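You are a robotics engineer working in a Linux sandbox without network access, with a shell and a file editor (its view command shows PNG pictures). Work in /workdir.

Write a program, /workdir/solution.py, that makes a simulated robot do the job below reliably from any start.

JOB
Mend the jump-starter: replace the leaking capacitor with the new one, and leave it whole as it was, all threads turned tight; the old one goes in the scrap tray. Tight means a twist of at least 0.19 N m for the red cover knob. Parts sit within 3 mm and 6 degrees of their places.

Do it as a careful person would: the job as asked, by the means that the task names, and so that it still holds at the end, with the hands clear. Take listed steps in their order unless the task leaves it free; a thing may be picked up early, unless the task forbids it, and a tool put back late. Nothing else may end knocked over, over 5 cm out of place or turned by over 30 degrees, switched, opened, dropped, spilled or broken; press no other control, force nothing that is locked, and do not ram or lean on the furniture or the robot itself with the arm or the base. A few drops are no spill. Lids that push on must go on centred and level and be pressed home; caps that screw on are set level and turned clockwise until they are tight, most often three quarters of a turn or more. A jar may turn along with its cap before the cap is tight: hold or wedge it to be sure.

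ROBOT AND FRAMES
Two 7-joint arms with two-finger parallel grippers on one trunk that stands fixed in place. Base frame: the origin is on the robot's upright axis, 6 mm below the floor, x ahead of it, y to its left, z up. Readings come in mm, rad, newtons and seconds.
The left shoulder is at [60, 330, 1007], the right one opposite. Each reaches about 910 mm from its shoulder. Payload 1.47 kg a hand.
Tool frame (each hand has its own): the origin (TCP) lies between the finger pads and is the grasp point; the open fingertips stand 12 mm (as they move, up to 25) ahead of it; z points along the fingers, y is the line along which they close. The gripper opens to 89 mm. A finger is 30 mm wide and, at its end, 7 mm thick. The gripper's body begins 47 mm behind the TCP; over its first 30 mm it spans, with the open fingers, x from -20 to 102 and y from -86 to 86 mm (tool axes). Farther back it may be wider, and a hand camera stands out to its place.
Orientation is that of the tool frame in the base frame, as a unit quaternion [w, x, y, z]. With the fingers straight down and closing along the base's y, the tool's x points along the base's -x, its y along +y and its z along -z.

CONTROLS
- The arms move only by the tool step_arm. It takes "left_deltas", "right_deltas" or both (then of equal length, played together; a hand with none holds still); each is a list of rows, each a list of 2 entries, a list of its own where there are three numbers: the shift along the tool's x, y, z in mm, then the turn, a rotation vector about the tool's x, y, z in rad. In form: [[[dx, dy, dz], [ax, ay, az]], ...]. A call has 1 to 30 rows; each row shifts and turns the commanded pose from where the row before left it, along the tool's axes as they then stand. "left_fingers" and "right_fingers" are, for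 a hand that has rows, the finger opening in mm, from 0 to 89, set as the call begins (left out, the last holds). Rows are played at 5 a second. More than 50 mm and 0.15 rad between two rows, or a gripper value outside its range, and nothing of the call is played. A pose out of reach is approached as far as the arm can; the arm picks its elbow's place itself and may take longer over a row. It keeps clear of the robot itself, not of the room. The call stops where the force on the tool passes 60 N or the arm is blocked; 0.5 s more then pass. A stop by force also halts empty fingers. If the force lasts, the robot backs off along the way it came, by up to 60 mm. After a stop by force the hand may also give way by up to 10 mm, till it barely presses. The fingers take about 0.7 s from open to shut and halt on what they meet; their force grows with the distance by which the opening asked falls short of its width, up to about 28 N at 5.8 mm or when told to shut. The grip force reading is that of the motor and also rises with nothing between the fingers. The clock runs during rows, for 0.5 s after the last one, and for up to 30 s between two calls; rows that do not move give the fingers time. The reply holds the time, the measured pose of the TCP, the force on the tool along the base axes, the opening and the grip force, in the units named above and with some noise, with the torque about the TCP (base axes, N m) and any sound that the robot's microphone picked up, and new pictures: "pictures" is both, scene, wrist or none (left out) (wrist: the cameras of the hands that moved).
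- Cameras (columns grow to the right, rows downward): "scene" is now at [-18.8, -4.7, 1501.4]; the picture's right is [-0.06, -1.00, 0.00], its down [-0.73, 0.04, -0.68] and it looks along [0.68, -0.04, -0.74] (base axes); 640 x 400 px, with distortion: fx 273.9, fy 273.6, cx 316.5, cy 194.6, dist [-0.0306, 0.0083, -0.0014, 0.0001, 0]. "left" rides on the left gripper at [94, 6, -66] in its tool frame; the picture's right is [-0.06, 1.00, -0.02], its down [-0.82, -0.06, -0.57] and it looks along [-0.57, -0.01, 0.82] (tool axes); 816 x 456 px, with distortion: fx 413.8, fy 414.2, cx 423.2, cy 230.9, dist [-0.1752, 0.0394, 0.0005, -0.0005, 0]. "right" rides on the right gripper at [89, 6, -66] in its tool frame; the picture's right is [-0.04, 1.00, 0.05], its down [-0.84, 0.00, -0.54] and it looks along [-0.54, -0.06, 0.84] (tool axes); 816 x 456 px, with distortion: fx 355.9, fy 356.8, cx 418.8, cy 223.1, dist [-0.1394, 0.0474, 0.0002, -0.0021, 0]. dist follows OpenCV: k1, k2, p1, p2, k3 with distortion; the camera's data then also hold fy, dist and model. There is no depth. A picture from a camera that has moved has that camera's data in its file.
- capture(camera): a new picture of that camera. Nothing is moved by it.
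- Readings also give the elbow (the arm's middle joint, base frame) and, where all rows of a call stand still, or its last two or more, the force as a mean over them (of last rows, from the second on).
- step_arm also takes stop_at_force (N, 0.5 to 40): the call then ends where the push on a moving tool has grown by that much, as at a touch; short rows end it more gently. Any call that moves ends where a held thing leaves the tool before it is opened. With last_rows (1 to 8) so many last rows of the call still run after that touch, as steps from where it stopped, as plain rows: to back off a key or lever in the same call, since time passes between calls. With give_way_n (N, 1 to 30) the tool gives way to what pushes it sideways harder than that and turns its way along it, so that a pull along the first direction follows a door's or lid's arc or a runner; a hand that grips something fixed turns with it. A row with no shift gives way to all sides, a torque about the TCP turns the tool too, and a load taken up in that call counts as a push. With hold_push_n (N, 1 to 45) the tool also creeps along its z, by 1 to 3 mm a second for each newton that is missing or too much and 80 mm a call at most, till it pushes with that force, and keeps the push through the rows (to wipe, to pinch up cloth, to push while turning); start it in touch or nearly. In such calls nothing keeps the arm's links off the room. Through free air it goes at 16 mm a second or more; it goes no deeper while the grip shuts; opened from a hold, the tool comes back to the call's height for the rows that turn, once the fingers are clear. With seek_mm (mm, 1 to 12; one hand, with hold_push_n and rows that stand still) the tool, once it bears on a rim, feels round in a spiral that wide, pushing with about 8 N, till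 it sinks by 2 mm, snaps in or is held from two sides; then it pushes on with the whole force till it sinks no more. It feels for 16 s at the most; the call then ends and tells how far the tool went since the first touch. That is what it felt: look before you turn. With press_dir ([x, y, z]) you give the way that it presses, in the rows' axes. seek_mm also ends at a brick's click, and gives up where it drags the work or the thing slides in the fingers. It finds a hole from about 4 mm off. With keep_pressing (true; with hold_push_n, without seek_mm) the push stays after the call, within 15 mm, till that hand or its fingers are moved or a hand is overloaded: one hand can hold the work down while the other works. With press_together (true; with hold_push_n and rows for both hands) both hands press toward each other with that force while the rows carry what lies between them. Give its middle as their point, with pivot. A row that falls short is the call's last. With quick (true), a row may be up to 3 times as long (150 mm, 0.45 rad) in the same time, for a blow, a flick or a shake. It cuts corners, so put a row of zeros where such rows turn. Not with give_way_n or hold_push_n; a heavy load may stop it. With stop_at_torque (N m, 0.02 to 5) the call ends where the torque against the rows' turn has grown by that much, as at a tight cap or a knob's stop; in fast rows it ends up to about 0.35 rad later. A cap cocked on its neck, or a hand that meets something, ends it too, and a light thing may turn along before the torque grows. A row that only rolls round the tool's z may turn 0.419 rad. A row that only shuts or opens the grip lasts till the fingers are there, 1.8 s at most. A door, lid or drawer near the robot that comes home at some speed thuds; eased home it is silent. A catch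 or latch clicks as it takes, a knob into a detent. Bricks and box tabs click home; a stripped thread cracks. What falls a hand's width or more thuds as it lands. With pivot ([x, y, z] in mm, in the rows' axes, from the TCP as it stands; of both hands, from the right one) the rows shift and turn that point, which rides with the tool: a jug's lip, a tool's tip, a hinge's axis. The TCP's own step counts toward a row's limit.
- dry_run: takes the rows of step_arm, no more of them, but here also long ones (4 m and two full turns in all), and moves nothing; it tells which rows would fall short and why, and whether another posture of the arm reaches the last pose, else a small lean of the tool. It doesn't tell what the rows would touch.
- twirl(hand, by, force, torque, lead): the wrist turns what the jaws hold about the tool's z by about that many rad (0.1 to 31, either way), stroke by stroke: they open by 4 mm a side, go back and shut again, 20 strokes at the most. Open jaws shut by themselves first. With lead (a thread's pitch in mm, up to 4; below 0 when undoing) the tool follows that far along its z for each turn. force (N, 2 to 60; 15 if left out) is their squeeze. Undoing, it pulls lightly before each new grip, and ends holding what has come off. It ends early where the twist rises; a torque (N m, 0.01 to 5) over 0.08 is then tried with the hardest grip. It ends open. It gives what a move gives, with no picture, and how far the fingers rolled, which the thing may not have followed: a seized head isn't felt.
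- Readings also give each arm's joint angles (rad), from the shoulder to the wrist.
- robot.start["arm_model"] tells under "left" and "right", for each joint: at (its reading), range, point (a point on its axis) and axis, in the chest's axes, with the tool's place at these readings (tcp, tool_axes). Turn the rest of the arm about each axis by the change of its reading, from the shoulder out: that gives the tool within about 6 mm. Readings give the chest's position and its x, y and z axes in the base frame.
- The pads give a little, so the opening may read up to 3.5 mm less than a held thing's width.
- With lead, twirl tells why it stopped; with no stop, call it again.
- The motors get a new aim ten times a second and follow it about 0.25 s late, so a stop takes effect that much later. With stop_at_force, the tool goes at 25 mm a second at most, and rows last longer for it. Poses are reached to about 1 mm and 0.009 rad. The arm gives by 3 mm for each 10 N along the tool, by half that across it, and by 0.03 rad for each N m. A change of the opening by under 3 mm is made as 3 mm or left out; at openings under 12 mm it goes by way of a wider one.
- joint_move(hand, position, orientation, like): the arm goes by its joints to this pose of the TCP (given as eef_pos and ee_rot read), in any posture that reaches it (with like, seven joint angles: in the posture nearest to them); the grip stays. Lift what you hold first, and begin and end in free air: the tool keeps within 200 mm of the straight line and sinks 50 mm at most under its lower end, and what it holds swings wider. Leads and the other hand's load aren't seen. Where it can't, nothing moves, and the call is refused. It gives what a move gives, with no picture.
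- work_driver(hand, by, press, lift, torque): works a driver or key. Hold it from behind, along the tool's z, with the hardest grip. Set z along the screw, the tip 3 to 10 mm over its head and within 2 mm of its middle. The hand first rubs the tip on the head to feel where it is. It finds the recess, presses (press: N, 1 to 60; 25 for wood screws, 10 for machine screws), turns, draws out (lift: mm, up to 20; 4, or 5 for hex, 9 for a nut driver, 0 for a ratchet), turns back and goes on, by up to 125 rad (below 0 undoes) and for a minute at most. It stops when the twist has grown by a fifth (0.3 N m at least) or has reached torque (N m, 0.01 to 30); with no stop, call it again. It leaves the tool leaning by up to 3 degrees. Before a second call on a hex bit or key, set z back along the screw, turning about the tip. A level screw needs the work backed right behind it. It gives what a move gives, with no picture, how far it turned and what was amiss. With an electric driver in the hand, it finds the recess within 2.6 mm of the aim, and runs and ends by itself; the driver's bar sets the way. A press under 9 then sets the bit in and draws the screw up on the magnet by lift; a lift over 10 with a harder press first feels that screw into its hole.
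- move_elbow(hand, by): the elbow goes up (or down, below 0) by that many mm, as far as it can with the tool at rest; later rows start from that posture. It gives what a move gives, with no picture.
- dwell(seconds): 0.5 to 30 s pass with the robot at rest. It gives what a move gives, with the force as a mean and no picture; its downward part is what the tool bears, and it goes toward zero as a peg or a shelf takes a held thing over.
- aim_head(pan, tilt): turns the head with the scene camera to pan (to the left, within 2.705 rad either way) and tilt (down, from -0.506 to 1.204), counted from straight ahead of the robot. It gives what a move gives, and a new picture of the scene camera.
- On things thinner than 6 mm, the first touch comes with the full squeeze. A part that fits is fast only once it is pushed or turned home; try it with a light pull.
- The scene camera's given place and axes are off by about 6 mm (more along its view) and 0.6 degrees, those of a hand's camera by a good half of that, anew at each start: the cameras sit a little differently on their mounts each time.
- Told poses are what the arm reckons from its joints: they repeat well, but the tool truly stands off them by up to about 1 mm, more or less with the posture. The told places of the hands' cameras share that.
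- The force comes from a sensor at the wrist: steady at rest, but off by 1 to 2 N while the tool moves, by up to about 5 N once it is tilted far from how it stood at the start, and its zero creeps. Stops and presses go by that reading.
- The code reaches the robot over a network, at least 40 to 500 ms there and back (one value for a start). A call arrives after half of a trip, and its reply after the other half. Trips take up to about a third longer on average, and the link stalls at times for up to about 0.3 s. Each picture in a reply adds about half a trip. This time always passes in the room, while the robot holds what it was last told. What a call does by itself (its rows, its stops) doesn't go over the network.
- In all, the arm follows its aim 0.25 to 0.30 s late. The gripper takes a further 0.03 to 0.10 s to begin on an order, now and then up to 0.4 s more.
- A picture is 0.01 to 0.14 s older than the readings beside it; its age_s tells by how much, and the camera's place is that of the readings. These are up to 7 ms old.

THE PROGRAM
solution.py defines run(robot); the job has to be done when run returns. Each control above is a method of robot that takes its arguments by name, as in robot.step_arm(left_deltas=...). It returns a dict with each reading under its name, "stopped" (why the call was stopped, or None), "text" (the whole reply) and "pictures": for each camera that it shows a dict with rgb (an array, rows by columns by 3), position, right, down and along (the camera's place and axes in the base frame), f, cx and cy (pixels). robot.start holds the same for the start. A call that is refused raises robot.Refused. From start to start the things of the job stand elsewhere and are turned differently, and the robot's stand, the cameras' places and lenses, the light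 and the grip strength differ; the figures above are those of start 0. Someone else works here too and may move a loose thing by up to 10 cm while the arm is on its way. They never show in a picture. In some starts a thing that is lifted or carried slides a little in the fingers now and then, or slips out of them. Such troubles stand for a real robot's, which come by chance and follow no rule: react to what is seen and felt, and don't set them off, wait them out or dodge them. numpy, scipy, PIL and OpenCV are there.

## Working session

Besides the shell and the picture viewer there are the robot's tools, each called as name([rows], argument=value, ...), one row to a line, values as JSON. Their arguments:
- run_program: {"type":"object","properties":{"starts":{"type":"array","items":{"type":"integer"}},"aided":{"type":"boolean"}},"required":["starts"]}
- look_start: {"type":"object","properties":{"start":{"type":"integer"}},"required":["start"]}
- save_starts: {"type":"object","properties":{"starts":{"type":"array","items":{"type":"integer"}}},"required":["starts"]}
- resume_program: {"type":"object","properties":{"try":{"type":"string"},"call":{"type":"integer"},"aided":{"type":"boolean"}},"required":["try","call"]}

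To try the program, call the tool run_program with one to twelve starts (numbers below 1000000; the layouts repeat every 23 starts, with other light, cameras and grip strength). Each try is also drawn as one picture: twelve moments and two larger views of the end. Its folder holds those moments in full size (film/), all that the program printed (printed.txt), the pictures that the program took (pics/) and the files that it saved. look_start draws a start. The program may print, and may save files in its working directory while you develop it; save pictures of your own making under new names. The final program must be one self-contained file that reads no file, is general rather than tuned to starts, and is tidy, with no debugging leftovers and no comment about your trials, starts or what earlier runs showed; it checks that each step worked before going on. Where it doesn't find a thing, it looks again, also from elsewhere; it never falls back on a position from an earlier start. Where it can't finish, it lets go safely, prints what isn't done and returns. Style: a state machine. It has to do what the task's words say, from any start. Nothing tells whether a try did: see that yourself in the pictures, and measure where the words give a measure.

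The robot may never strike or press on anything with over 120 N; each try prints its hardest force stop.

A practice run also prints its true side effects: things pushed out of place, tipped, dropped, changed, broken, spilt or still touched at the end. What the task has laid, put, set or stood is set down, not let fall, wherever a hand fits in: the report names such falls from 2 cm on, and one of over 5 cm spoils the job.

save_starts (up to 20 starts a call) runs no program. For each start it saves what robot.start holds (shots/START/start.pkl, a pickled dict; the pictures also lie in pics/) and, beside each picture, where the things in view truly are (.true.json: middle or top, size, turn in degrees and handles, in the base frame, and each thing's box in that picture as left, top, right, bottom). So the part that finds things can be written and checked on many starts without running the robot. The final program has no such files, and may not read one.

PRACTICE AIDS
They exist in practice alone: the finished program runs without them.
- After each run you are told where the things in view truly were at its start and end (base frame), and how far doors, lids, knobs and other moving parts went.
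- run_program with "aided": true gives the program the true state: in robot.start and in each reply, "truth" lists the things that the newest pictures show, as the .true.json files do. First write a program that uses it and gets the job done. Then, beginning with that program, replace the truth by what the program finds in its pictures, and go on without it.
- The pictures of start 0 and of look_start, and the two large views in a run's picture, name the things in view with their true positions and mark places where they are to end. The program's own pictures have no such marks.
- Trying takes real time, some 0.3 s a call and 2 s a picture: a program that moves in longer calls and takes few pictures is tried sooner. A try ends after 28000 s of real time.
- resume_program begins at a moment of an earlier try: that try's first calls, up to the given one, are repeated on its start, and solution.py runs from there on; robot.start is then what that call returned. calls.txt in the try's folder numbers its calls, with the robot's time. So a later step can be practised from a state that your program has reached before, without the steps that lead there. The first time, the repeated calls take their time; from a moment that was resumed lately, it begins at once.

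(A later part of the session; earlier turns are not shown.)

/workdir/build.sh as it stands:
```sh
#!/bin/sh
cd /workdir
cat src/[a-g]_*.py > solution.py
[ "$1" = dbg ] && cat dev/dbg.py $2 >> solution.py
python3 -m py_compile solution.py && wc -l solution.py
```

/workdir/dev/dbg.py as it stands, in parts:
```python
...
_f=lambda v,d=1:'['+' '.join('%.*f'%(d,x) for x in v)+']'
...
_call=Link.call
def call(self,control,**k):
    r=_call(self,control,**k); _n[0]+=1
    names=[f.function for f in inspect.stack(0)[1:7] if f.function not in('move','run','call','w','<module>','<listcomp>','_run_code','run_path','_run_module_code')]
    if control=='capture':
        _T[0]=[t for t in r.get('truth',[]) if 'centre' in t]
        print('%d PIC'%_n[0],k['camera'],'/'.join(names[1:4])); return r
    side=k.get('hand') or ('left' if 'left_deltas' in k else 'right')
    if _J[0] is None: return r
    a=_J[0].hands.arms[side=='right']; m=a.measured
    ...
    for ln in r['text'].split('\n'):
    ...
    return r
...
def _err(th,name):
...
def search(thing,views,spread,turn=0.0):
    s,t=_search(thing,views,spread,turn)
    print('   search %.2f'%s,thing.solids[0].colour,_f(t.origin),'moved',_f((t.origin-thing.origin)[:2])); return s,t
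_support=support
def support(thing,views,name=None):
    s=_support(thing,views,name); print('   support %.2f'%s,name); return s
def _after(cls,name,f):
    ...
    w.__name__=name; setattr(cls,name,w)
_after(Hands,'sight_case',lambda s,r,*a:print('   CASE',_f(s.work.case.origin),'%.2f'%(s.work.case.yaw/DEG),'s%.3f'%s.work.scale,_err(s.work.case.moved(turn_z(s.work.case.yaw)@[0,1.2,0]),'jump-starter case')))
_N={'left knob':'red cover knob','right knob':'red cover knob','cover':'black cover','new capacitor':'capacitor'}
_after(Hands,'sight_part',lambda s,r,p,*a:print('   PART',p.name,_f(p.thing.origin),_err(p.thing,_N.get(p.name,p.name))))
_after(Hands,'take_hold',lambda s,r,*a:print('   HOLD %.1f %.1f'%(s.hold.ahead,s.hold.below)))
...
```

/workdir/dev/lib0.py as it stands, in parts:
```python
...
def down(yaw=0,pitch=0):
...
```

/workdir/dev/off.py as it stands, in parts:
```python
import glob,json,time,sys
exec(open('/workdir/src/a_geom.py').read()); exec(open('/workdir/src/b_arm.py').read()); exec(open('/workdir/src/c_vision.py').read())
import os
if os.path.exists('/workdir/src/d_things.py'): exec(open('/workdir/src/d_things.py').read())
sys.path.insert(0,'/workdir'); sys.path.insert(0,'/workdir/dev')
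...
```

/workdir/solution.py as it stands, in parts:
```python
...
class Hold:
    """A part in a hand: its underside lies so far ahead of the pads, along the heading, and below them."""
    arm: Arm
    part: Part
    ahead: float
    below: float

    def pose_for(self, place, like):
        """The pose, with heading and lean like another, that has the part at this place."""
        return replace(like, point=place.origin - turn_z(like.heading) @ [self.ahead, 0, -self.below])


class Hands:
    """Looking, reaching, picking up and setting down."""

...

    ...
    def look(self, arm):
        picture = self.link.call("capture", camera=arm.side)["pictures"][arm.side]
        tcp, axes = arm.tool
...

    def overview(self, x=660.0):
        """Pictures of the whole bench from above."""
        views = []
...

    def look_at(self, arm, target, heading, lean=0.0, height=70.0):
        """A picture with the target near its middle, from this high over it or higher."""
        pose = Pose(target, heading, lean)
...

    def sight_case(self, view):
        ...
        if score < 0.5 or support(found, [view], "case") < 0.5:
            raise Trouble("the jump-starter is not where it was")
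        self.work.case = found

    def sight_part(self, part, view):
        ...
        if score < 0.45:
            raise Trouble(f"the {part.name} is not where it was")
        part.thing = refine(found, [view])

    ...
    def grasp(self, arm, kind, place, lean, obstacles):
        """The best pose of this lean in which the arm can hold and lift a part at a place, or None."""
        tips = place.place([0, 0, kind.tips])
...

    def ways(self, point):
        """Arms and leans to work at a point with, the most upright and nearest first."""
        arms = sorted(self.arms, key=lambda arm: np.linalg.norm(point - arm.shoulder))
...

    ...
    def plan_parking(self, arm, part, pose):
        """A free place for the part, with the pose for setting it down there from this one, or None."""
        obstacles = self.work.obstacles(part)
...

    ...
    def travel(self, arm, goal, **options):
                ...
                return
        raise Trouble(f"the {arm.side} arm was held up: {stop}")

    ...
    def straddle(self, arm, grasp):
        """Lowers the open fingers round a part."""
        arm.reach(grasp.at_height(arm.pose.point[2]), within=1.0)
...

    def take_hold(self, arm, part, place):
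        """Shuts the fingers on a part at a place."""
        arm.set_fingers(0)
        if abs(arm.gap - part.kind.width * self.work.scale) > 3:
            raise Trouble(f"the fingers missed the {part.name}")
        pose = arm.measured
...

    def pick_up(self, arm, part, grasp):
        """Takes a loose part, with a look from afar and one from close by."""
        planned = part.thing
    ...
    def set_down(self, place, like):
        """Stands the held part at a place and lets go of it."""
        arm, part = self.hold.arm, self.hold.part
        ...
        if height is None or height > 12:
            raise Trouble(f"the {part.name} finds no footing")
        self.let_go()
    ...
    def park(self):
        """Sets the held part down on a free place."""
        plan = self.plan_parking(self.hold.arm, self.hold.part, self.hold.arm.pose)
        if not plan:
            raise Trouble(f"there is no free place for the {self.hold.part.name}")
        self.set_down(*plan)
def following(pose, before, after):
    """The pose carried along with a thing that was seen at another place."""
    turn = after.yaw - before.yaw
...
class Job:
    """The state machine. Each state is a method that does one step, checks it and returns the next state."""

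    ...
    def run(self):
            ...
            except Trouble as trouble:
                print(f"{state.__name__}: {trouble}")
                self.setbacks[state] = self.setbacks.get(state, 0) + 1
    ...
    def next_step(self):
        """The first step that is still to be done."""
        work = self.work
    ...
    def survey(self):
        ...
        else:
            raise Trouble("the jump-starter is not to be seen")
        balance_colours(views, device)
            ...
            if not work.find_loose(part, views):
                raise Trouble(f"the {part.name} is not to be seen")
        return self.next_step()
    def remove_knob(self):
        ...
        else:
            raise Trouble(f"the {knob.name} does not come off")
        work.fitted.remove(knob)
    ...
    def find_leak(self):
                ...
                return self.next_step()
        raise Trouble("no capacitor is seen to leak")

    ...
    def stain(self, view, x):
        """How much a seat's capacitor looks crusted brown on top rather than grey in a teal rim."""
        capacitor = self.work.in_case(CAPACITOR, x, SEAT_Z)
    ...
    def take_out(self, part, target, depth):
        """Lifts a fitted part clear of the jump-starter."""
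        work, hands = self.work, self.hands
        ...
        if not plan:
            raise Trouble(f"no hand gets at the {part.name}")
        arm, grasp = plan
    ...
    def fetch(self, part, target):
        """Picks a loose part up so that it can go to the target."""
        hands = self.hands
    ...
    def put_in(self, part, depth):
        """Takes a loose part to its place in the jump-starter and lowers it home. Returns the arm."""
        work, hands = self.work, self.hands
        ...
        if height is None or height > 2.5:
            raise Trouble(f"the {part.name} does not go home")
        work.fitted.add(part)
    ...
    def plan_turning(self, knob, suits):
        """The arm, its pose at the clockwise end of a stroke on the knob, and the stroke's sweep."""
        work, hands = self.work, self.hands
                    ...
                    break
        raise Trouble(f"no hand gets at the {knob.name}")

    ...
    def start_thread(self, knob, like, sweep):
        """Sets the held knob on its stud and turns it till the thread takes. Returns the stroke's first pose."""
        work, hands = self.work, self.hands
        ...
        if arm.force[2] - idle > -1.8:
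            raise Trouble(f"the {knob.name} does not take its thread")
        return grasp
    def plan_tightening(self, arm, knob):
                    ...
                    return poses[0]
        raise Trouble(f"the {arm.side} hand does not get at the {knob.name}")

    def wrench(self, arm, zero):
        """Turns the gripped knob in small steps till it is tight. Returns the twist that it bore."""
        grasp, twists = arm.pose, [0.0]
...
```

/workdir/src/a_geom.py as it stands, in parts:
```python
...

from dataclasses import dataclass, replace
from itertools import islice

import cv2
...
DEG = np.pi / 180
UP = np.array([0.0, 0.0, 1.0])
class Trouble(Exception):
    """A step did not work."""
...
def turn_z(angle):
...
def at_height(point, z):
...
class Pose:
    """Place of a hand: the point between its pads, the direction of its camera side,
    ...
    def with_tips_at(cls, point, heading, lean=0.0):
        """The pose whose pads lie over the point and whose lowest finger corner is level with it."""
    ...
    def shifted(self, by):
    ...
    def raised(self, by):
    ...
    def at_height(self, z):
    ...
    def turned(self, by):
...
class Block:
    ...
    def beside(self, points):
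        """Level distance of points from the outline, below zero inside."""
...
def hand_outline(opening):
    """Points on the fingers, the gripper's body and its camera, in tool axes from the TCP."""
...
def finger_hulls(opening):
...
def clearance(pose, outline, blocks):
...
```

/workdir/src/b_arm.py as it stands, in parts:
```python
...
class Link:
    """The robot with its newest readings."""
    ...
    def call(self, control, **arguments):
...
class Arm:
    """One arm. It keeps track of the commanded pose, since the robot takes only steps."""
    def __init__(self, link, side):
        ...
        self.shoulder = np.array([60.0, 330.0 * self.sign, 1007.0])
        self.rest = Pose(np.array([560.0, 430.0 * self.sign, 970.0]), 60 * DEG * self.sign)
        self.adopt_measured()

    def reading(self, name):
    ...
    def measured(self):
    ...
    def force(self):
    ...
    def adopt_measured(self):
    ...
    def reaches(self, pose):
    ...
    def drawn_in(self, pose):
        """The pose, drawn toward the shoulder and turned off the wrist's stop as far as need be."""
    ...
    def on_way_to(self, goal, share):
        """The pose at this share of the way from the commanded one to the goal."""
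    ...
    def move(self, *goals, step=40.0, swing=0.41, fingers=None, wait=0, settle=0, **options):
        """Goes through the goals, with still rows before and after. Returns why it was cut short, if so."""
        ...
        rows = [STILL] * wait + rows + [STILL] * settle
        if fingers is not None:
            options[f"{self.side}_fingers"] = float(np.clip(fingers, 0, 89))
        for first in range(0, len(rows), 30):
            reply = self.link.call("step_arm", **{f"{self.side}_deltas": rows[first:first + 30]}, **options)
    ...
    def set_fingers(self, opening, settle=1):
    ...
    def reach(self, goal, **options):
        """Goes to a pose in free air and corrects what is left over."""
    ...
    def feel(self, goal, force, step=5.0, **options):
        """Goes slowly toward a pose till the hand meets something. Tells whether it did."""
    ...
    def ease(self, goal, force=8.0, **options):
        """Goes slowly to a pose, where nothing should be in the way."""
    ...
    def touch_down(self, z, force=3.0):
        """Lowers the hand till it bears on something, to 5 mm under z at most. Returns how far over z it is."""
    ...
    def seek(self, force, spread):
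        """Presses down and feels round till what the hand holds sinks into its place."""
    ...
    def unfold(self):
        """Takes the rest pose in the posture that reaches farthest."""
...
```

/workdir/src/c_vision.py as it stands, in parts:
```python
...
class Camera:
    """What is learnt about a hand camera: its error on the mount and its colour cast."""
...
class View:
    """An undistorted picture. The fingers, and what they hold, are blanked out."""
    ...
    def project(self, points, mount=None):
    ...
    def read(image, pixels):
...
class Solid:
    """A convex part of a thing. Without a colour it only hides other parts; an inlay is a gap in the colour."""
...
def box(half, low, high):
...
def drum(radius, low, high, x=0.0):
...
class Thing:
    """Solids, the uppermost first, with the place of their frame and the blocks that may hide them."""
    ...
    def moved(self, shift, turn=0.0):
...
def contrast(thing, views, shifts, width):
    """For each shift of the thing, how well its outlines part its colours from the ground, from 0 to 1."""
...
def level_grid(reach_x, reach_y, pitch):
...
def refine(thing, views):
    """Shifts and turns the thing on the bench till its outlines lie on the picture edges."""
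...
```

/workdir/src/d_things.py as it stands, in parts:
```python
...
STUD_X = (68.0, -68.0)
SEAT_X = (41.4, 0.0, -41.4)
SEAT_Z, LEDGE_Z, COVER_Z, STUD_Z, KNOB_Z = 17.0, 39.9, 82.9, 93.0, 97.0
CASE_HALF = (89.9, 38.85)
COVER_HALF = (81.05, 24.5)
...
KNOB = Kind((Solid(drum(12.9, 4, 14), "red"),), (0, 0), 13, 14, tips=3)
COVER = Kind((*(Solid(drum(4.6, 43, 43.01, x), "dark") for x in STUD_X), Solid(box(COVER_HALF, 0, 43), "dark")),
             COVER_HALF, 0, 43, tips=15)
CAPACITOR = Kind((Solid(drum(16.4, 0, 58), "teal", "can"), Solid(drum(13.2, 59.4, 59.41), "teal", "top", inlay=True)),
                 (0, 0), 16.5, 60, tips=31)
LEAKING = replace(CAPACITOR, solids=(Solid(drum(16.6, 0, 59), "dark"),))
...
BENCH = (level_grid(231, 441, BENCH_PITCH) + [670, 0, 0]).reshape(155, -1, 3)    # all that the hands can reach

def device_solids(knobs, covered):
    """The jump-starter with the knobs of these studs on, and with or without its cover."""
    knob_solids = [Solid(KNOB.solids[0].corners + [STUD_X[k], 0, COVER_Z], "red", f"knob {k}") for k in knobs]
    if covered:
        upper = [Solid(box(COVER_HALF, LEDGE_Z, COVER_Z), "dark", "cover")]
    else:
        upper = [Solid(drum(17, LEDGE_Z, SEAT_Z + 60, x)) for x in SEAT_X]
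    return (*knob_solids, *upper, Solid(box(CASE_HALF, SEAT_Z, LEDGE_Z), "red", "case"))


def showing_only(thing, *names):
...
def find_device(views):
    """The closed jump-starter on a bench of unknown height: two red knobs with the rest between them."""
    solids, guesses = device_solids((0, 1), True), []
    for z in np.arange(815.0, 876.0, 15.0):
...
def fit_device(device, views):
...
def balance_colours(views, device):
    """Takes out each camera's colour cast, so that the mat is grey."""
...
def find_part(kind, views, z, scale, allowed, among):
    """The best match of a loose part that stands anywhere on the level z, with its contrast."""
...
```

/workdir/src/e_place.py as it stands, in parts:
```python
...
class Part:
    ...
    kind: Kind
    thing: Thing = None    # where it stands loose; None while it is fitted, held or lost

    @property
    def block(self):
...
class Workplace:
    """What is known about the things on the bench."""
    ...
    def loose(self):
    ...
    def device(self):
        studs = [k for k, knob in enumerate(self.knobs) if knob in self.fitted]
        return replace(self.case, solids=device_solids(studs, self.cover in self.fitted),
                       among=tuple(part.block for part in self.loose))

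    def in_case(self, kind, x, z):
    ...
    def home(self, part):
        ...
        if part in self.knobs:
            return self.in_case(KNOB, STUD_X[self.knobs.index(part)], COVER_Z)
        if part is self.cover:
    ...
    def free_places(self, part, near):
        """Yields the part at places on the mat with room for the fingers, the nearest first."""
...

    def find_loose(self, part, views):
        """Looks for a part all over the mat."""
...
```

```bash
cd /workdir && python3 - <<'E'
def sub(p,a,b):
    s=open(p).read(); assert s.count(a)==1,(p,a,s.count(a)); open(p,'w').write(s.replace(a,b))
p='src/d_things.py'
sub(p,'''def device_solids(knobs, covered):
    """The jump-starter with the knobs of these studs on, and with or without its cover."""
    knob_solids = [Solid(KNOB.solids[0].corners + [STUD_X[k], 0, COVER_Z], "red", f"knob {k}") for k in knobs]
    if covered:
        upper = [Solid(box(COVER_HALF, LEDGE_Z, COVER_Z), "dark", "cover")]
    else:
        upper = [Solid(drum(17, LEDGE_Z, SEAT_Z + 60, x)) for x in SEAT_X]
    return (*knob_solids, *upper, Solid(box(CASE_HALF, SEAT_Z, LEDGE_Z), "red", "case"))
''','''def device_solids(knob_rises, covered=True, sound_seats=()):
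    """The jump-starter with knobs so far up these studs, and with its cover or with its capacitors bare."""
    knobs = [Solid(KNOB.solids[0].corners + [STUD_X[stud], 0, COVER_Z + rise], "red", f"knob {stud}")
             for stud, rise in knob_rises.items()]
    if covered:
        upper = [Solid(box(COVER_HALF, LEDGE_Z, COVER_Z), "dark", "cover")]
    else:
        top = CAPACITOR.solids[1]
        upper = [replace(top, corners=top.corners + [SEAT_X[seat], 0, SEAT_Z]) for seat in sound_seats]
        upper += [Solid(drum(17, LEDGE_Z, SEAT_Z + CAPACITOR.height, x)) for x in SEAT_X]
    return (*knobs, *upper, Solid(box(CASE_HALF, SEAT_Z, LEDGE_Z), "red", "case"))
''')
sub(p,"device_solids((0, 1), True), []","device_solids({0: 0.0, 1: 0.0}), []")

p='src/e_place.py'
sub(p,'''    thing: Thing = None    # where it stands loose; None while it is fitted, held or lost
''','''    thing: Thing = None    # where it stands loose; None while it is fitted, held or lost
    rise: float = 0.0      # of a fitted knob: how far it stands up its thread
''')
sub(p,'''        studs = [k for k, knob in enumerate(self.knobs) if knob in self.fitted]
        return replace(self.case, solids=device_solids(studs, self.cover in self.fitted),
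''','''        rises = {stud: knob.rise / self.scale for stud, knob in enumerate(self.knobs) if knob in self.fitted}
        sound = [] if self.seat is None else [seat for seat in range(len(SEAT_X)) if seat != self.seat]
        return replace(self.case, solids=device_solids(rises, self.cover in self.fitted, sound),
''')
sub(p,"STUD_X[self.knobs.index(part)], COVER_Z)","STUD_X[self.knobs.index(part)], COVER_Z + part.rise / self.scale)")
s=open(p).read()
s=s[:s.index("    def find_loose(")]+'''    def sight_case(self, views, spread=12, turn=8 * DEG):
        """Brings the place of the case up to date. Tells whether it was seen."""
        device = self.device
        score, found = search(device, views, spread, turn)
        if np.linalg.norm(found.origin - device.origin) < 2.5 and abs(found.yaw - device.yaw) < 2 * DEG:
            found = device
        found = refine(showing_only(found, "case", "knob", "top"), views)
        seen = score > 0.5 and support(found, views, "case") > 0.5
        if seen:
            self.case = found
        return seen

    def sight_part(self, part, views):
        """Brings the place of a loose part up to date. Tells whether it was seen."""
        guess = replace(part.thing, among=self.blocks(part, self.tray))
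        score, found = search(guess, views, 15, 0.0 if part.kind.is_round else 8 * DEG)
        if score > 0.4:
            part.thing = refine(found, views)
        return score > 0.4

    def find_loose(self, part, views):
        """Looks for a part all over the mat."""
        blocks = self.blocks(self.tray)
        allowed = np.all([self.room > 0] + [block.beside(BENCH) > 5 for block in blocks], axis=0)
        score, thing = find_part(part.kind, views, self.bench_z, 1.0 if part is self.tray else self.scale,
                                 allowed, blocks)
        if score > 0.4:
            part.thing = thing

    def take_stock(self, views):
        """Finds again all that is not fitted, since it may have been moved."""
        for part in [part for part in self.loose if not self.sight_part(part, views)]:
            part.thing = None
        for part in self.parts:
            if not part.thing and part not in self.fitted:
                self.find_loose(part, views)

    @property
    def scrapped(self):
        return bool(self.old.thing and self.tray.thing and self.tray.block.beside(self.old.thing.origin) < -10)


'''
open(p,'w').write(s)
E
cat > src/f_hands.py <<'E'
# ---------------------------------------------------------------- handling

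LEANS = np.arange(0, 37, 4) * DEG
AROUND = np.array(sorted(range(-150, 151, 15), key=abs)) * DEG
FINGER_ROOM = 16.0    # how much wider than a part the fingers open


@dataclass(frozen=True)
class Hold:
    """A part in a hand: its underside lies so far ahead of the pads, along the heading, and below them."""
    arm: Arm
    part: Part
    ahead: float
    below: float

    def pose_for(self, place, like):
        """The pose, with heading and lean like another, that has the part at this place."""
        return replace(like, point=place.origin - turn_z(like.heading) @ [self.ahead, 0, -self.below])


def following(pose, before, after):
    """The pose carried along with a thing that was seen at another place."""
    turn = after.yaw - before.yaw
    return Pose(after.origin + turn_z(turn) @ (pose.point - before.origin), pose.heading + turn, pose.lean)


class Hands:
    """Looking, reaching, picking up and setting down."""

    def __init__(self, link):
        self.link = link
        self.arms = [Arm(link, "left"), Arm(link, "right")]
        self.cameras = {arm: Camera() for arm in self.arms}
        self.work = None
        self.hold = None

    # Looking

    def look(self, arm):
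        picture = self.link.call("capture", camera=arm.side)["pictures"][arm.side]
        tcp, axes = arm.tool
        hidden = [tcp + hull @ axes.T for hull in finger_hulls(arm.gap)]
        if self.hold:
            kind, scale = self.hold.part.kind, self.work.scale
            hidden.append(arm.measured.point + drum(kind.radius * scale + 1, -3, kind.height * scale)
                          - UP * self.hold.below)
        return View(picture, self.cameras[arm], hidden)

    def overview(self, x, lean):
        """Pictures of the whole bench from above."""
        views = []
        for arm in reversed(self.arms):
            for y in (230.0, 50.0):
                self.travel(arm, arm.drawn_in(Pose(np.array([x, y * arm.sign, 965.0]), 0.0, lean)),
                            fingers=89, settle=1)
                views.append(self.look(arm))
        return views

    def look_at(self, arm, target, heading, lean=0.0, height=70.0, **options):
        """A picture with the target near its middle, from this high over it or higher."""
        pose = Pose(target, heading, lean)
        height = max(height, self.carry_z(pose) - target[2])
        eye, ray = pose.axes @ [92, 0, -78], pose.axes @ [-0.56, 0, 0.83]
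        pose = pose.shifted(at_height(ray * (eye[2] + height) / ray[2] - eye, height))
        self.travel(arm, arm.drawn_in(pose), settle=1, **options)
        return self.look(arm)

    def sight_case(self, view):
        if not self.work.sight_case([view]):
            raise Trouble("the jump-starter is not where it was")

    def sight_part(self, part, view):
        if not self.work.sight_part(part, [view]):
            raise Trouble(f"the {part.name} is not where it was")

    # Planning

    def opening(self, kind):
        return kind.width * self.work.scale + FINGER_ROOM

    def grasp(self, arm, kind, place, lean, obstacles):
        """The best pose of this lean in which the arm can hold and lift a part at a place, or None."""
        tips = place.place([0, 0, kind.tips])
        outline = hand_outline(self.opening(kind))
        headings = [place.yaw, place.yaw + np.pi]
        if kind.is_round:
            headings += list(arm.bearing(tips) + AROUND)
        best, most = None, 2.5
        for heading in headings:
            pose = Pose.with_tips_at(tips, heading, lean)
            if arm.reaches(pose) and arm.reaches(pose.raised(self.work.free_z - place.origin[2])):
                room = min(clearance(pose, outline, obstacles), 14)
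                if room > most + 0.5:
                    best, most = pose, room
        return best

    def ways(self, point):
        """Arms and leans to work at a point with, the most upright and nearest first."""
        arms = sorted(self.arms, key=lambda arm: np.linalg.norm(point - arm.shoulder))
        return [(arm, lean) for lean in LEANS for arm in arms]

    def plan_carry(self, part, source, target=None):
        """The arm with its pose for taking a part from the source to the target, or to any free place."""
        obstacles = self.work.obstacles(part, *([self.work.tray] if part is self.work.old else []))
        for arm, lean in self.ways(source.origin):
            pick = self.grasp(arm, part.kind, source, lean, obstacles)
            if pick and (self.grasp(arm, part.kind, target, lean, obstacles) if target
                         else self.plan_parking(arm, part, pick)):
                return arm, pick
        raise Trouble(f"no hand gets at the {part.name}")

    def plan_parking(self, arm, part, pose):
        """A free place for the part, with the pose for setting it down there from this one, or None."""
        obstacles = self.work.obstacles(part)
        for place in islice(self.work.free_places(part, pose.point), 0, 900, 3):
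            easy = arm.reaches(Pose(at_height(place.origin, self.work.free_z + 60), arm.bearing(place.origin)))
            put = easy and self.grasp(arm, part.kind, place, pose.lean, obstacles)
            if put:
                return place, put
        return None

    # Moving

    def carry_z(self, pose):
        """The lowest height at which a hand passes over everything."""
        if not self.work:
            return -np.inf
        hanging = Pose.with_tips_at(np.zeros(3), 0, pose.lean).point[2]
        return self.work.free_z + (max(hanging, self.hold.below) if self.hold else hanging)

    def rise(self, arm):
        if arm.pose.point[2] < self.carry_z(arm.pose) - 3:
            arm.move(arm.pose.at_height(self.carry_z(arm.pose)), step=20)
            self.check_hold()

    def withdraw(self, arm):
        if np.linalg.norm(arm.pose.point - arm.rest.point) > 10:
            self.fly(arm, arm.rest)

    def travel(self, arm, goal, **options):
        """Has the other arm make way and goes to the goal, or to the lowest free height over it."""
        self.withdraw(self.arms[1 - self.arms.index(arm)])
        self.fly(arm, goal, **options)

    def fly(self, arm, goal, **options):
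        self.rise(arm)
        goal = goal.at_height(max(goal.point[2], self.carry_z(goal)))
        for _ in range(3):
            straight = [arm.on_way_to(goal, share / 6) for share in range(1, 6)]
            detour = [arm.drawn_in(pose) for pose in straight if not arm.reaches(pose)]
            stop = arm.move(*detour, goal, step=30 if self.hold else 45, **options)
            self.check_hold()
            if not stop:
                return
        raise Trouble(f"the {arm.side} arm was held up: {stop}")

    def grips(self, arm, part):
        return abs(arm.gap - part.kind.width * self.work.scale) < 3.5

    def check_hold(self):
        hold = self.hold
        if hold and not self.grips(hold.arm, hold.part):
            self.hold = None
            raise Trouble(f"the {hold.part.name} has left the fingers")

    def straddle(self, arm, grasp):
        """Lowers the open fingers round a part."""
        arm.reach(grasp.at_height(arm.pose.point[2]))
        arm.ease(grasp, settle=1)
        arm.reach(grasp)

    def shut_on(self, arm, part):
        arm.set_fingers(0)
        if not self.grips(arm, part):
            raise Trouble(f"the fingers missed the {part.name}")

    def take_hold(self, arm, part, place):
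        """Shuts the fingers on a part at a place."""
        self.shut_on(arm, part)
        pose = arm.measured
        ahead, _, up = (place.origin - pose.point) @ turn_z(pose.heading)
        self.hold = Hold(arm, part, ahead, -up)
        part.thing = None

    def pick_up(self, arm, part, grasp):
        """Takes a loose part, with a look from afar and one from close by."""
        planned = part.thing
        top = planned.place([0, 0, part.kind.height])
        self.sight_part(part, self.look_at(arm, top, grasp.heading, grasp.lean, 0 if part.kind.is_round else 90,
                                           fingers=self.opening(part.kind)))
        over = following(grasp.raised((part.kind.height - part.kind.tips) * planned.scale + 12), planned, part.thing)
        self.travel(arm, over)
        arm.ease(over, settle=1)
        if part.kind.is_round:
            self.sight_part(part, self.look(arm))
        self.straddle(arm, following(grasp, planned, part.thing))
        self.take_hold(arm, part, part.thing)

    def set_down(self, place, like):
        """Stands the held part at a place and lets go of it."""
        arm, part = self.hold.arm, self.hold.part
        pose = self.hold.pose_for(place, like)
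        self.travel(arm, pose)
        arm.feel(pose.raised(9), 5)
        height = arm.touch_down(pose.point[2])
        self.check_hold()
        if not -4 < height < 16:
            raise Trouble(f"the {part.name} finds no footing")
        part.thing = place
        self.let_go()

    def let_go(self):
        hold, self.hold = self.hold, None
        hold.arm.set_fingers(self.opening(hold.part.kind))
        self.rise(hold.arm)

    def park(self):
        """Sets the held part down on a free place."""
        plan = self.plan_parking(self.hold.arm, self.hold.part, self.hold.arm.pose)
        if not plan:
            raise Trouble(f"there is no free place for the {self.hold.part.name}")
        self.set_down(*plan)

    def come_free(self):
        """Puts down what is carried, and takes both hands off the work."""
        if self.hold and self.hold.part in self.work.fitted:
            self.hold.arm.touch_down(self.hold.pose_for(self.work.home(self.hold.part), self.hold.arm.pose).point[2])
            self.let_go()
        elif self.hold:
            self.park()
        for arm in self.arms:
            if arm.shut:
                arm.set_fingers(arm.gap + FINGER_ROOM)
        for arm in self.arms:
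            self.withdraw(arm)


E
cat > src/g_job.py <<'E'
# ---------------------------------------------------------------- the job

TURN = 2 * np.pi
LEAD = 1.0 / TURN       # rise of a knob for each rad that it is undone
THREAD_LENGTH = 5.7
SNUG_TWIST = 0.10       # N m, as are the next two
TIGHT_TWIST = 0.19
AIMED_TWIST = 0.28
VANTAGES = ((660.0, 35 * DEG), (730.0, 35 * DEG), (600.0, 10 * DEG))    # x and lean of the hands for an overview
TRIES = 4


class Job:
    """The state machine. Each state is a method that does one step, checks it and returns the next state."""

    def __init__(self, robot):
        self.hands = Hands(Link(robot))
        self.work = None
        self.loosened = False
        self.scrapped = False
        self.tight = False
        self.setbacks = Counter()
        self.vantages = cycle(VANTAGES)

    def run(self):
        state = self.survey
        while state:
            try:
                state = state()
            except Trouble as trouble:
                print(f"{state.__name__}: {trouble}")
                self.setbacks[state] += 1
                if self.setbacks[state] > TRIES:
                    state = self.give_up
                else:
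                    state = self.recover if self.work else self.survey

    def next_step(self):
        """The first step that is still to be done."""
        work = self.work
        knobs_on = [knob for knob in work.knobs if knob in work.fitted]
        if work.new not in work.fitted:
            if knobs_on:
                return self.remove_knob if self.loosened else self.loosen
            if work.cover in work.fitted:
                return self.remove_cover
            if work.seat is None:
                return self.find_leak
            return self.fit_capacitor if self.scrapped else self.scrap_capacitor
        if work.cover not in work.fitted:
            return self.fit_cover
        if any(knob.rise for knob in knobs_on):
            return self.screw_down
        if knobs_on != work.knobs:
            return self.fit_knob
        return self.finish if self.tight else self.tighten

    # States

    def survey(self):
        """Finds the things, and learns from views all round how the cameras sit on the hands."""
        hands = self.hands
        for arm in hands.arms:
            arm.unfold()
        views = hands.overview(*next(self.vantages))
        device = find_device(views)
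        if not device:
            raise Trouble("the jump-starter is not to be seen")
        balance_colours(views, device)
        hands.work = Workplace(device, views)
        top = device.place([0, 0, COVER_Z])
        for arm in hands.arms:
            bearing = arm.bearing(top)
            views.append(hands.look_at(arm, top, bearing, 35 * DEG))
            over = arm.drawn_in(Pose(top + 85 * UP, bearing))
            for roll in (-120, 0, 120):
                hands.travel(arm, over.turned(roll * DEG * arm.sign), settle=1)
                views.append(hands.look(arm))
        work = hands.work = Workplace(fit_device(device, views), views)
        work.take_stock(views)
        for part in (work.tray, work.new):
            self.place_of(part)
        self.work = work
        return self.next_step()

    def loosen(self):
        """Breaks both knobs loose. Each hand keeps the case from turning with the other one's knob."""
        for arm, knob, zero in self.grip_knobs(1):
            start = arm.pose
            for _ in range(TRIES):
                for step in range(1, 11):
                    arm.move(start.turned(3 * step * DEG), settle=2)
                if abs(arm.twist - zero) < SNUG_TWIST:
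                    break
                self.swing_back(arm, start)
                self.hands.shut_on(arm, knob)
            else:
                raise Trouble(f"the {knob.name} does not come loose")
        self.loosened = True
        self.release_knobs()
        return self.next_step()

    def remove_knob(self):
        work, hands = self.work, self.hands
        knob = next(knob for knob in work.knobs if knob in work.fitted)
        arm, grasp, sweep = self.plan_turning(knob, lambda arm, pose: hands.plan_parking(arm, knob, pose))
        grasp = self.straddle_knob(arm, knob, grasp)
        below = grasp.point[2] - work.home(knob).origin[2]
        for _ in range(round(10 * TURN / sweep)):
            idle = arm.force[2]
            end = grasp.turned(sweep).raised(LEAD * sweep)
            self.stroke(arm, knob, end)
            knob.rise = min(knob.rise + LEAD * sweep, THREAD_LENGTH)
            if knob.rise > 0.75 * THREAD_LENGTH and not self.thread_holds(arm, idle):
                work.fitted.remove(knob)
                knob.rise = 0.0
                hands.hold = Hold(arm, knob, 0.0, below)
                hands.park()
                return self.next_step()
            grasp = grasp.at_height(work.home(knob).origin[2] + below)
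            self.swing_back(arm, end, grasp)
        raise Trouble(f"the {knob.name} does not come off")

    def remove_cover(self):
        self.take_out(self.work.cover, None, STUD_Z - LEDGE_Z)
        self.hands.park()
        return self.next_step()

    def find_leak(self):
        work, hands = self.work, self.hands
        arm, _ = hands.ways(work.case.origin)[0]
        for heading in (work.case.yaw, work.case.yaw + np.pi, 0.0):
            view = self.view_case(arm, heading)
            stains = [self.stain(view, x) for x in SEAT_X]
            clean, worst = sorted(stains)[-2:]
            if worst > clean + 0.5:
                work.seat = stains.index(worst)
                return self.next_step()
        raise Trouble("no capacitor is seen to leak")

    def scrap_capacitor(self):
        work, hands = self.work, self.hands
        if work.old in work.fitted:
            self.take_out(work.old, self.scrap_place(), LEDGE_Z - SEAT_Z)
        else:
            self.fetch(work.old, self.scrap_place())
        arm = hands.hold.arm
        put = hands.grasp(arm, LEAKING, self.scrap_place(), arm.pose.lean, work.obstacles(work.tray))
        hands.sight_part(work.tray, hands.look_at(arm, work.tray.thing.origin, put.heading, put.lean))
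        hands.set_down(self.scrap_place(), put)
        hands.sight_part(work.old, hands.look(arm))
        self.scrapped = work.scrapped
        return self.next_step()

    def fit_capacitor(self):
        work = self.work
        arm = self.put_in(work.new, LEDGE_Z - SEAT_Z)
        self.check_seated(work.new, showing_only(work.home(work.new), "top").solids, arm)
        return self.next_step()

    def fit_cover(self):
        work = self.work
        arm = self.put_in(work.cover, STUD_Z - LEDGE_Z)
        self.check_seated(work.cover, COVER.solids[-1:], arm)
        return self.next_step()

    def fit_knob(self):
        work, hands = self.work, self.hands
        knob = next(knob for knob in work.knobs if knob not in work.fitted)
        place, obstacles = self.place_of(knob), work.obstacles(knob)
        arm, grasp, sweep = self.plan_turning(
            knob, lambda arm, pose: hands.grasp(arm, KNOB, place, pose.lean, obstacles))
        hands.pick_up(arm, knob, hands.grasp(arm, KNOB, place, grasp.lean, obstacles))
        hands.sight_case(hands.look_at(arm, work.home(knob).origin, self.outboard(knob), height=50))
        self.start_thread(arm, knob, hands.hold.pose_for(work.home(knob), grasp.turned(sweep)), sweep)
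        knob.rise = THREAD_LENGTH - LEAD * sweep
        work.fitted.add(knob)
        hands.let_go()
        return self.next_step()

    def screw_down(self):
        work = self.work
        knob = next(knob for knob in work.knobs if knob in work.fitted and knob.rise)
        arm, grasp, sweep = self.plan_turning(knob, lambda arm, pose: True)
        grasp = self.straddle_knob(arm, knob, grasp.turned(sweep))
        below = grasp.point[2] - work.home(knob).origin[2]
        for _ in range(round(9 * TURN / sweep)):
            end = grasp.turned(-sweep).raised(-LEAD * sweep)
            if (self.stroke(arm, knob, end, swing=0.41 if knob.rise > 1.5 else 0.2, stop_at_torque=SNUG_TWIST)
                    and arm.move(arm.pose.turned(-15 * DEG), swing=0.05, stop_at_torque=SNUG_TWIST)):
                knob.rise = 0.0
                arm.set_fingers(self.hands.opening(KNOB))
                return self.next_step()
            knob.rise = max(knob.rise - LEAD * sweep, 0.1)
            grasp = grasp.at_height(work.home(knob).origin[2] + below)
            self.swing_back(arm, grasp)
        raise Trouble(f"the {knob.name} does not come down")

    def tighten(self):
        """Turns both knobs tight. Each hand keeps the case from turning with the other one's knob."""
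        twists = {knob: self.wrench(arm, knob, zero) for arm, knob, zero in self.grip_knobs(-1)}
        self.release_knobs()
        for knob, twist in twists.items():
            print(f"The {knob.name} is turned to {twist:.2f} N m.")
            if twist < SNUG_TWIST:
                knob.rise = 0.1
        if min(twists.values()) < TIGHT_TWIST + 0.02:
            raise Trouble("a knob is not tight")
        self.tight = True
        return self.next_step()

    def finish(self):
        self.hands.come_free()
        print("The capacitor is replaced, the jump-starter is closed and the old one is in the scrap tray.")

    def recover(self):
        """Frees the hands and looks how everything stands."""
        work, hands = self.work, self.hands
        hands.come_free()
        views = hands.overview(*next(self.vantages))
        if not (work.sight_case(views) or work.sight_case(views, 120, 30 * DEG)):
            raise Trouble("the jump-starter is not to be seen")
        work.take_stock(views)
        self.scrapped = self.scrapped or work.scrapped
        return self.next_step()

    def give_up(self):
        try:
            self.hands.come_free()
        except Trouble as trouble:
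            print(f"give_up: {trouble}")
        step = self.next_step() if self.work else self.survey
        print(f"The job is not done: it stands before the step {step.__name__}.")

    # Looking at the jump-starter

    @staticmethod
    def place_of(part):
        if not part.thing:
            raise Trouble(f"the {part.name} is not to be seen")
        return part.thing

    def outboard(self, knob):
        return self.work.case.yaw + np.pi * self.work.knobs.index(knob)

    def view_case(self, arm, heading, target=None):
        target = self.work.case.place([0, 0, COVER_Z]) if target is None else target
        view = self.hands.look_at(arm, target, heading, fingers=89)
        self.hands.sight_case(view)
        return view

    def check_seated(self, part, solids, arm):
        view = self.view_case(arm, arm.pose.heading)
        home = replace(self.work.home(part), solids=solids)
        seen = refine(search(home, [view], 6)[1], [view])
        off = np.linalg.norm(seen.origin - home.origin)
        print("   SEATED", part.name, seen.origin - home.origin, support(seen, [view]))

    def stain(self, view, x):
        """How much a seat's capacitor looks crusted brown on top rather than grey in a teal rim."""
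        capacitor = self.work.in_case(CAPACITOR, x, SEAT_Z)
        brown = view.read(view.share["red"], view.project(capacitor.place(drum(9, 58, 59))))
        rim = contrast(showing_only(capacitor, "top"), [view], level_grid(1, 1, 1.0), 1.5).max()
        return np.nan_to_num(brown).mean() - rim

    # Carrying

    def scrap_place(self):
        tray = self.place_of(self.work.tray)
        return Thing(LEAKING.solids, tray.origin + 4 * UP, tray.yaw, self.work.scale)

    def take_out(self, part, target, depth):
        """Lifts a fitted part clear of the jump-starter."""
        work, hands = self.work, self.hands
        planned = work.home(part)
        arm, grasp = hands.plan_carry(part, planned, target)
        self.view_case(arm, grasp.heading)
        grasp = following(grasp, planned, work.home(part))
        hands.travel(arm, grasp, fingers=hands.opening(part.kind), settle=1)
        hands.straddle(arm, grasp)
        hands.take_hold(arm, part, work.home(part))
        arm.ease(grasp.raised(depth * work.scale + 3), force=12)
        work.fitted.remove(part)

    def fetch(self, part, target):
        """Picks a loose part up so that it can go to the target."""
        arm, grasp = self.hands.plan_carry(part, self.place_of(part), target)
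        self.hands.pick_up(arm, part, grasp)

    def put_in(self, part, depth):
        """Takes a loose part to its place in the jump-starter and lowers it home. Returns the arm."""
        work, hands = self.work, self.hands
        self.fetch(part, work.home(part))
        arm = hands.hold.arm
        put = hands.grasp(arm, part.kind, work.home(part), arm.pose.lean, work.obstacles())
        hands.travel(arm, put, settle=1)
        if part.kind.is_round:
            hands.sight_case(hands.look(arm))
        put = hands.hold.pose_for(work.home(part), put)
        arm.ease(put.raised(depth * work.scale + 8), settle=1)
        arm.reach(arm.pose)
        for _ in range(3):
            if arm.pose.point[2] > put.point[2] + 8:
                arm.feel(arm.pose.at_height(put.point[2] + 6), 6, step=3)
            height = arm.touch_down(put.point[2], 6)
            hands.check_hold()
            if height < 2.5:
                break
            arm.seek(8, 3)
        if not -4 < height < 9:
            raise Trouble(f"the {part.name} does not go home")
        work.fitted.add(part)
        hands.let_go()
        return arm

    # Turning

    def plan_turning(self, knob, suits):
        """The arm, its pose at the clockwise end of a stroke on the knob, and the stroke's sweep."""
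        work, hands = self.work, self.hands
        tips = work.home(knob).place([0, 0, KNOB.tips])
        outline, obstacles = hand_outline(hands.opening(KNOB)), work.obstacles(knob)
        for arm, lean in hands.ways(tips):
            sweep = (120 if lean else 240) * DEG
            for middle in (0, 30 * arm.sign, -30 * arm.sign):
                poses = [Pose.with_tips_at(tips, arm.bearing(tips) + middle * DEG + turn, lean)
                         for turn in np.linspace(-sweep / 2, sweep / 2, 9)]
                if all(arm.reaches(pose.at_height(hands.carry_z(pose) + 3)) and clearance(pose, outline, obstacles) > 2
                       for pose in poses):
                    if suits(arm, poses[0]):
                        return arm, poses[0], sweep
                    break
        raise Trouble(f"no hand gets at the {knob.name}")

    def straddle_knob(self, arm, knob, grasp, looked=False):
        """Sets the open fingers round a fitted knob as it is seen from close by. Returns their pose."""
        work, hands = self.work, self.hands
        if not looked:
            self.view_case(arm, self.outboard(knob), work.home(knob).origin)
        hands.fly(arm, replace(grasp, point=work.home(knob).origin), fingers=hands.opening(KNOB), settle=1)
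        view = hands.look(arm)
        score, seen = search(work.home(knob), [view], 6)
        if score < 0.4:
            raise Trouble(f"the {knob.name} is not on its stud")
        grasp = replace(grasp, point=at_height(refine(seen, [view]).origin, grasp.point[2]))
        print("   KNOB", grasp.point - work.home(knob).origin)
        hands.straddle(arm, grasp)
        return grasp

    def stroke(self, arm, knob, end, **options):
        """Grips the knob and turns it. Tells whether the turn was stopped."""
        stop = arm.move(end, fingers=0, wait=2, **options)
        if not self.hands.grips(arm, knob):
            raise Trouble(f"the fingers missed the {knob.name}")
        return bool(stop)

    def swing_back(self, arm, *poses):
        arm.move(*poses, fingers=self.hands.opening(KNOB), wait=2)

    @staticmethod
    def thread_holds(arm, idle, lift=12):
        """Pulls the gripped knob up bit by bit. Tells whether its thread holds it back."""
        for _ in range(0, lift, 2):
            arm.move(arm.pose.raised(2), settle=3)
            if arm.force[2] - idle < -2:
                return True
        return False

    def start_thread(self, arm, knob, home, sweep):
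        """Sets the held knob on its stud and turns it till the thread takes."""
        tip = (STUD_Z - COVER_Z) * self.work.scale
        self.hands.travel(arm, home)
        arm.ease(home.raised(tip + 5), settle=3)
        arm.reach(arm.pose)
        idle = arm.force[2]
        for attempt in range(3):
            if arm.touch_down(home.point[2] + THREAD_LENGTH, 4) > 2 and attempt:
                arm.seek(6, 2)
            start = replace(home, point=arm.pose.point)
            arm.move(start, start.turned(-sweep), swing=0.3, hold_push_n=4, press_dir=(-UP @ home.axes).tolist())
            arm.adopt_measured()
            self.hands.check_hold()
            if self.thread_holds(arm, idle, 8):
                return
            arm.reach(home.raised(tip + 3))
        raise Trouble(f"the {knob.name} does not take its thread")

    def plan_wrenching(self, arm, knob, way):
        """A grasp that leans away from the other knob and leaves room for a short stroke this way round."""
        hands = self.hands
        tips = self.work.home(knob).place([0, 0, KNOB.tips])
        outline, obstacles = hand_outline(hands.opening(KNOB)), self.work.obstacles(knob)
        for lean in -LEANS[3:]:
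            for back in (0, 10, -10, 20, -20, 30, 40):
                middle = Pose.with_tips_at(tips, self.outboard(knob) + back * DEG * arm.sign, lean)
                poses = [middle.turned(way * turn * DEG) for turn in (-15, 0, 15)]
                if all(arm.reaches(pose.at_height(hands.carry_z(pose))) and clearance(pose, outline, obstacles) > 2
                       for pose in poses):
                    return poses[0]
        raise Trouble(f"the {arm.side} hand does not get at the {knob.name}")

    def grip_knobs(self, way):
        """Each hand grips the knob on its side. Returns the arms with their knobs and their idle twists."""
        work, hands = self.work, self.hands
        arm, _ = hands.ways(work.case.origin)[0]
        self.view_case(arm, self.outboard(work.knobs[hands.arms.index(arm)]))
        grips = []
        for arm in sorted(hands.arms, key=lambda other: other is not arm):
            knob = work.knobs[hands.arms.index(arm)]
            self.straddle_knob(arm, knob, self.plan_wrenching(arm, knob, way), looked=True)
            arm.move(settle=4)
            grips.append((arm, knob, arm.twist))
            hands.shut_on(arm, knob)
        return grips

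    def release_knobs(self):
        for arm in self.hands.arms:
            arm.set_fingers(self.hands.opening(KNOB))

    def wrench(self, arm, knob, zero):
        """Turns the gripped knob in small steps till it is tight. Returns the twist that it bore."""
        start, twists = arm.pose, [0.0]
        for _ in range(TRIES):
            for step in range(1, 11):
                arm.move(start.turned(-3 * DEG * step), settle=3)
                twists.append(arm.twist - zero)
                if min(twists[-2:]) > AIMED_TWIST:
                    return twists[-1]
            self.swing_back(arm, start)
            self.hands.shut_on(arm, knob)
        return max(map(min, zip(twists, twists[1:])))


def run(robot):
    Job(robot).run()
E
python3 - <<'E'
def sub(p,a,b):
    s=open(p).read(); assert s.count(a)==1,(p,a,s.count(a)); open(p,'w').write(s.replace(a,b))
sub('src/a_geom.py','''from dataclasses import dataclass, replace
from itertools import islice
''','''from collections import Counter
from dataclasses import dataclass, replace
from itertools import cycle, islice
''')
sub('src/b_arm.py','''60 * DEG * self.sign)
''','''60 * DEG * self.sign)
        self.shut = False
''')
sub('src/b_arm.py','''        if fingers is not None:
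''','''        if fingers is not None:
            self.shut = fingers == 0
''')
p='dev/dbg.py'
sub(p,'''_after(Hands,'sight_case',lambda s,r,*a:print('   CASE',_f(s.work.case.origin),'%.2f'%(s.work.case.yaw/DEG),'s%.3f'%s.work.scale,_err(s.work.case.moved(turn_z(s.work.case.yaw)@[0,1.2,0]),'jump-starter case')))''',
'''_after(Workplace,'sight_case',lambda s,r,*a:print('   CASE',r,_f(s.case.origin),'%.2f'%(s.case.yaw/DEG),'s%.3f'%s.scale,_err(s.case.moved(turn_z(s.case.yaw)@[0,1.2,0]),'jump-starter case'),_S()))''')
sub(p,'''_after(Hands,'sight_part',lambda s,r,p,*a:print('   PART',p.name,_f(p.thing.origin),_err(p.thing,_N.get(p.name,p.name))))''',
'''_after(Workplace,'sight_part',lambda s,r,p,*a:print('   PART',r,p.name,_f(p.thing.origin),_err(p.thing,_N.get(p.name,p.name)),_S()))
_after(Workplace,'find_loose',lambda s,r,p,*a:print('   FIND',p.name,p.thing and (_f(p.thing.origin),_err(p.thing,_N.get(p.name,p.name))),_S()))''')
sub(p,'''    print('   search %.2f'%s,thing.solids[0].colour,_f(t.origin),'moved',_f((t.origin-thing.origin)[:2])); return s,t''',
'''    _L.append('srch %.2f'%s+_f((t.origin-thing.origin)[:2],0)); return s,t
_L=[]
def _S():
    t=' '.join(_L); _L.clear(); return t''')
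sub(p,"print('   support %.2f'%s,name); return s","_L.append('sup %.2f'%s); return s")
sub(p,"    r=_call(self,control,**k); _n[0]+=1","    if _L: print('   ',_S())\n    r=_call(self,control,**k); _n[0]+=1")
sub(p,"not in('move',","not in('move','fly','feel',")
E
./build.sh dbg
```

```text
1590 solution.py
```

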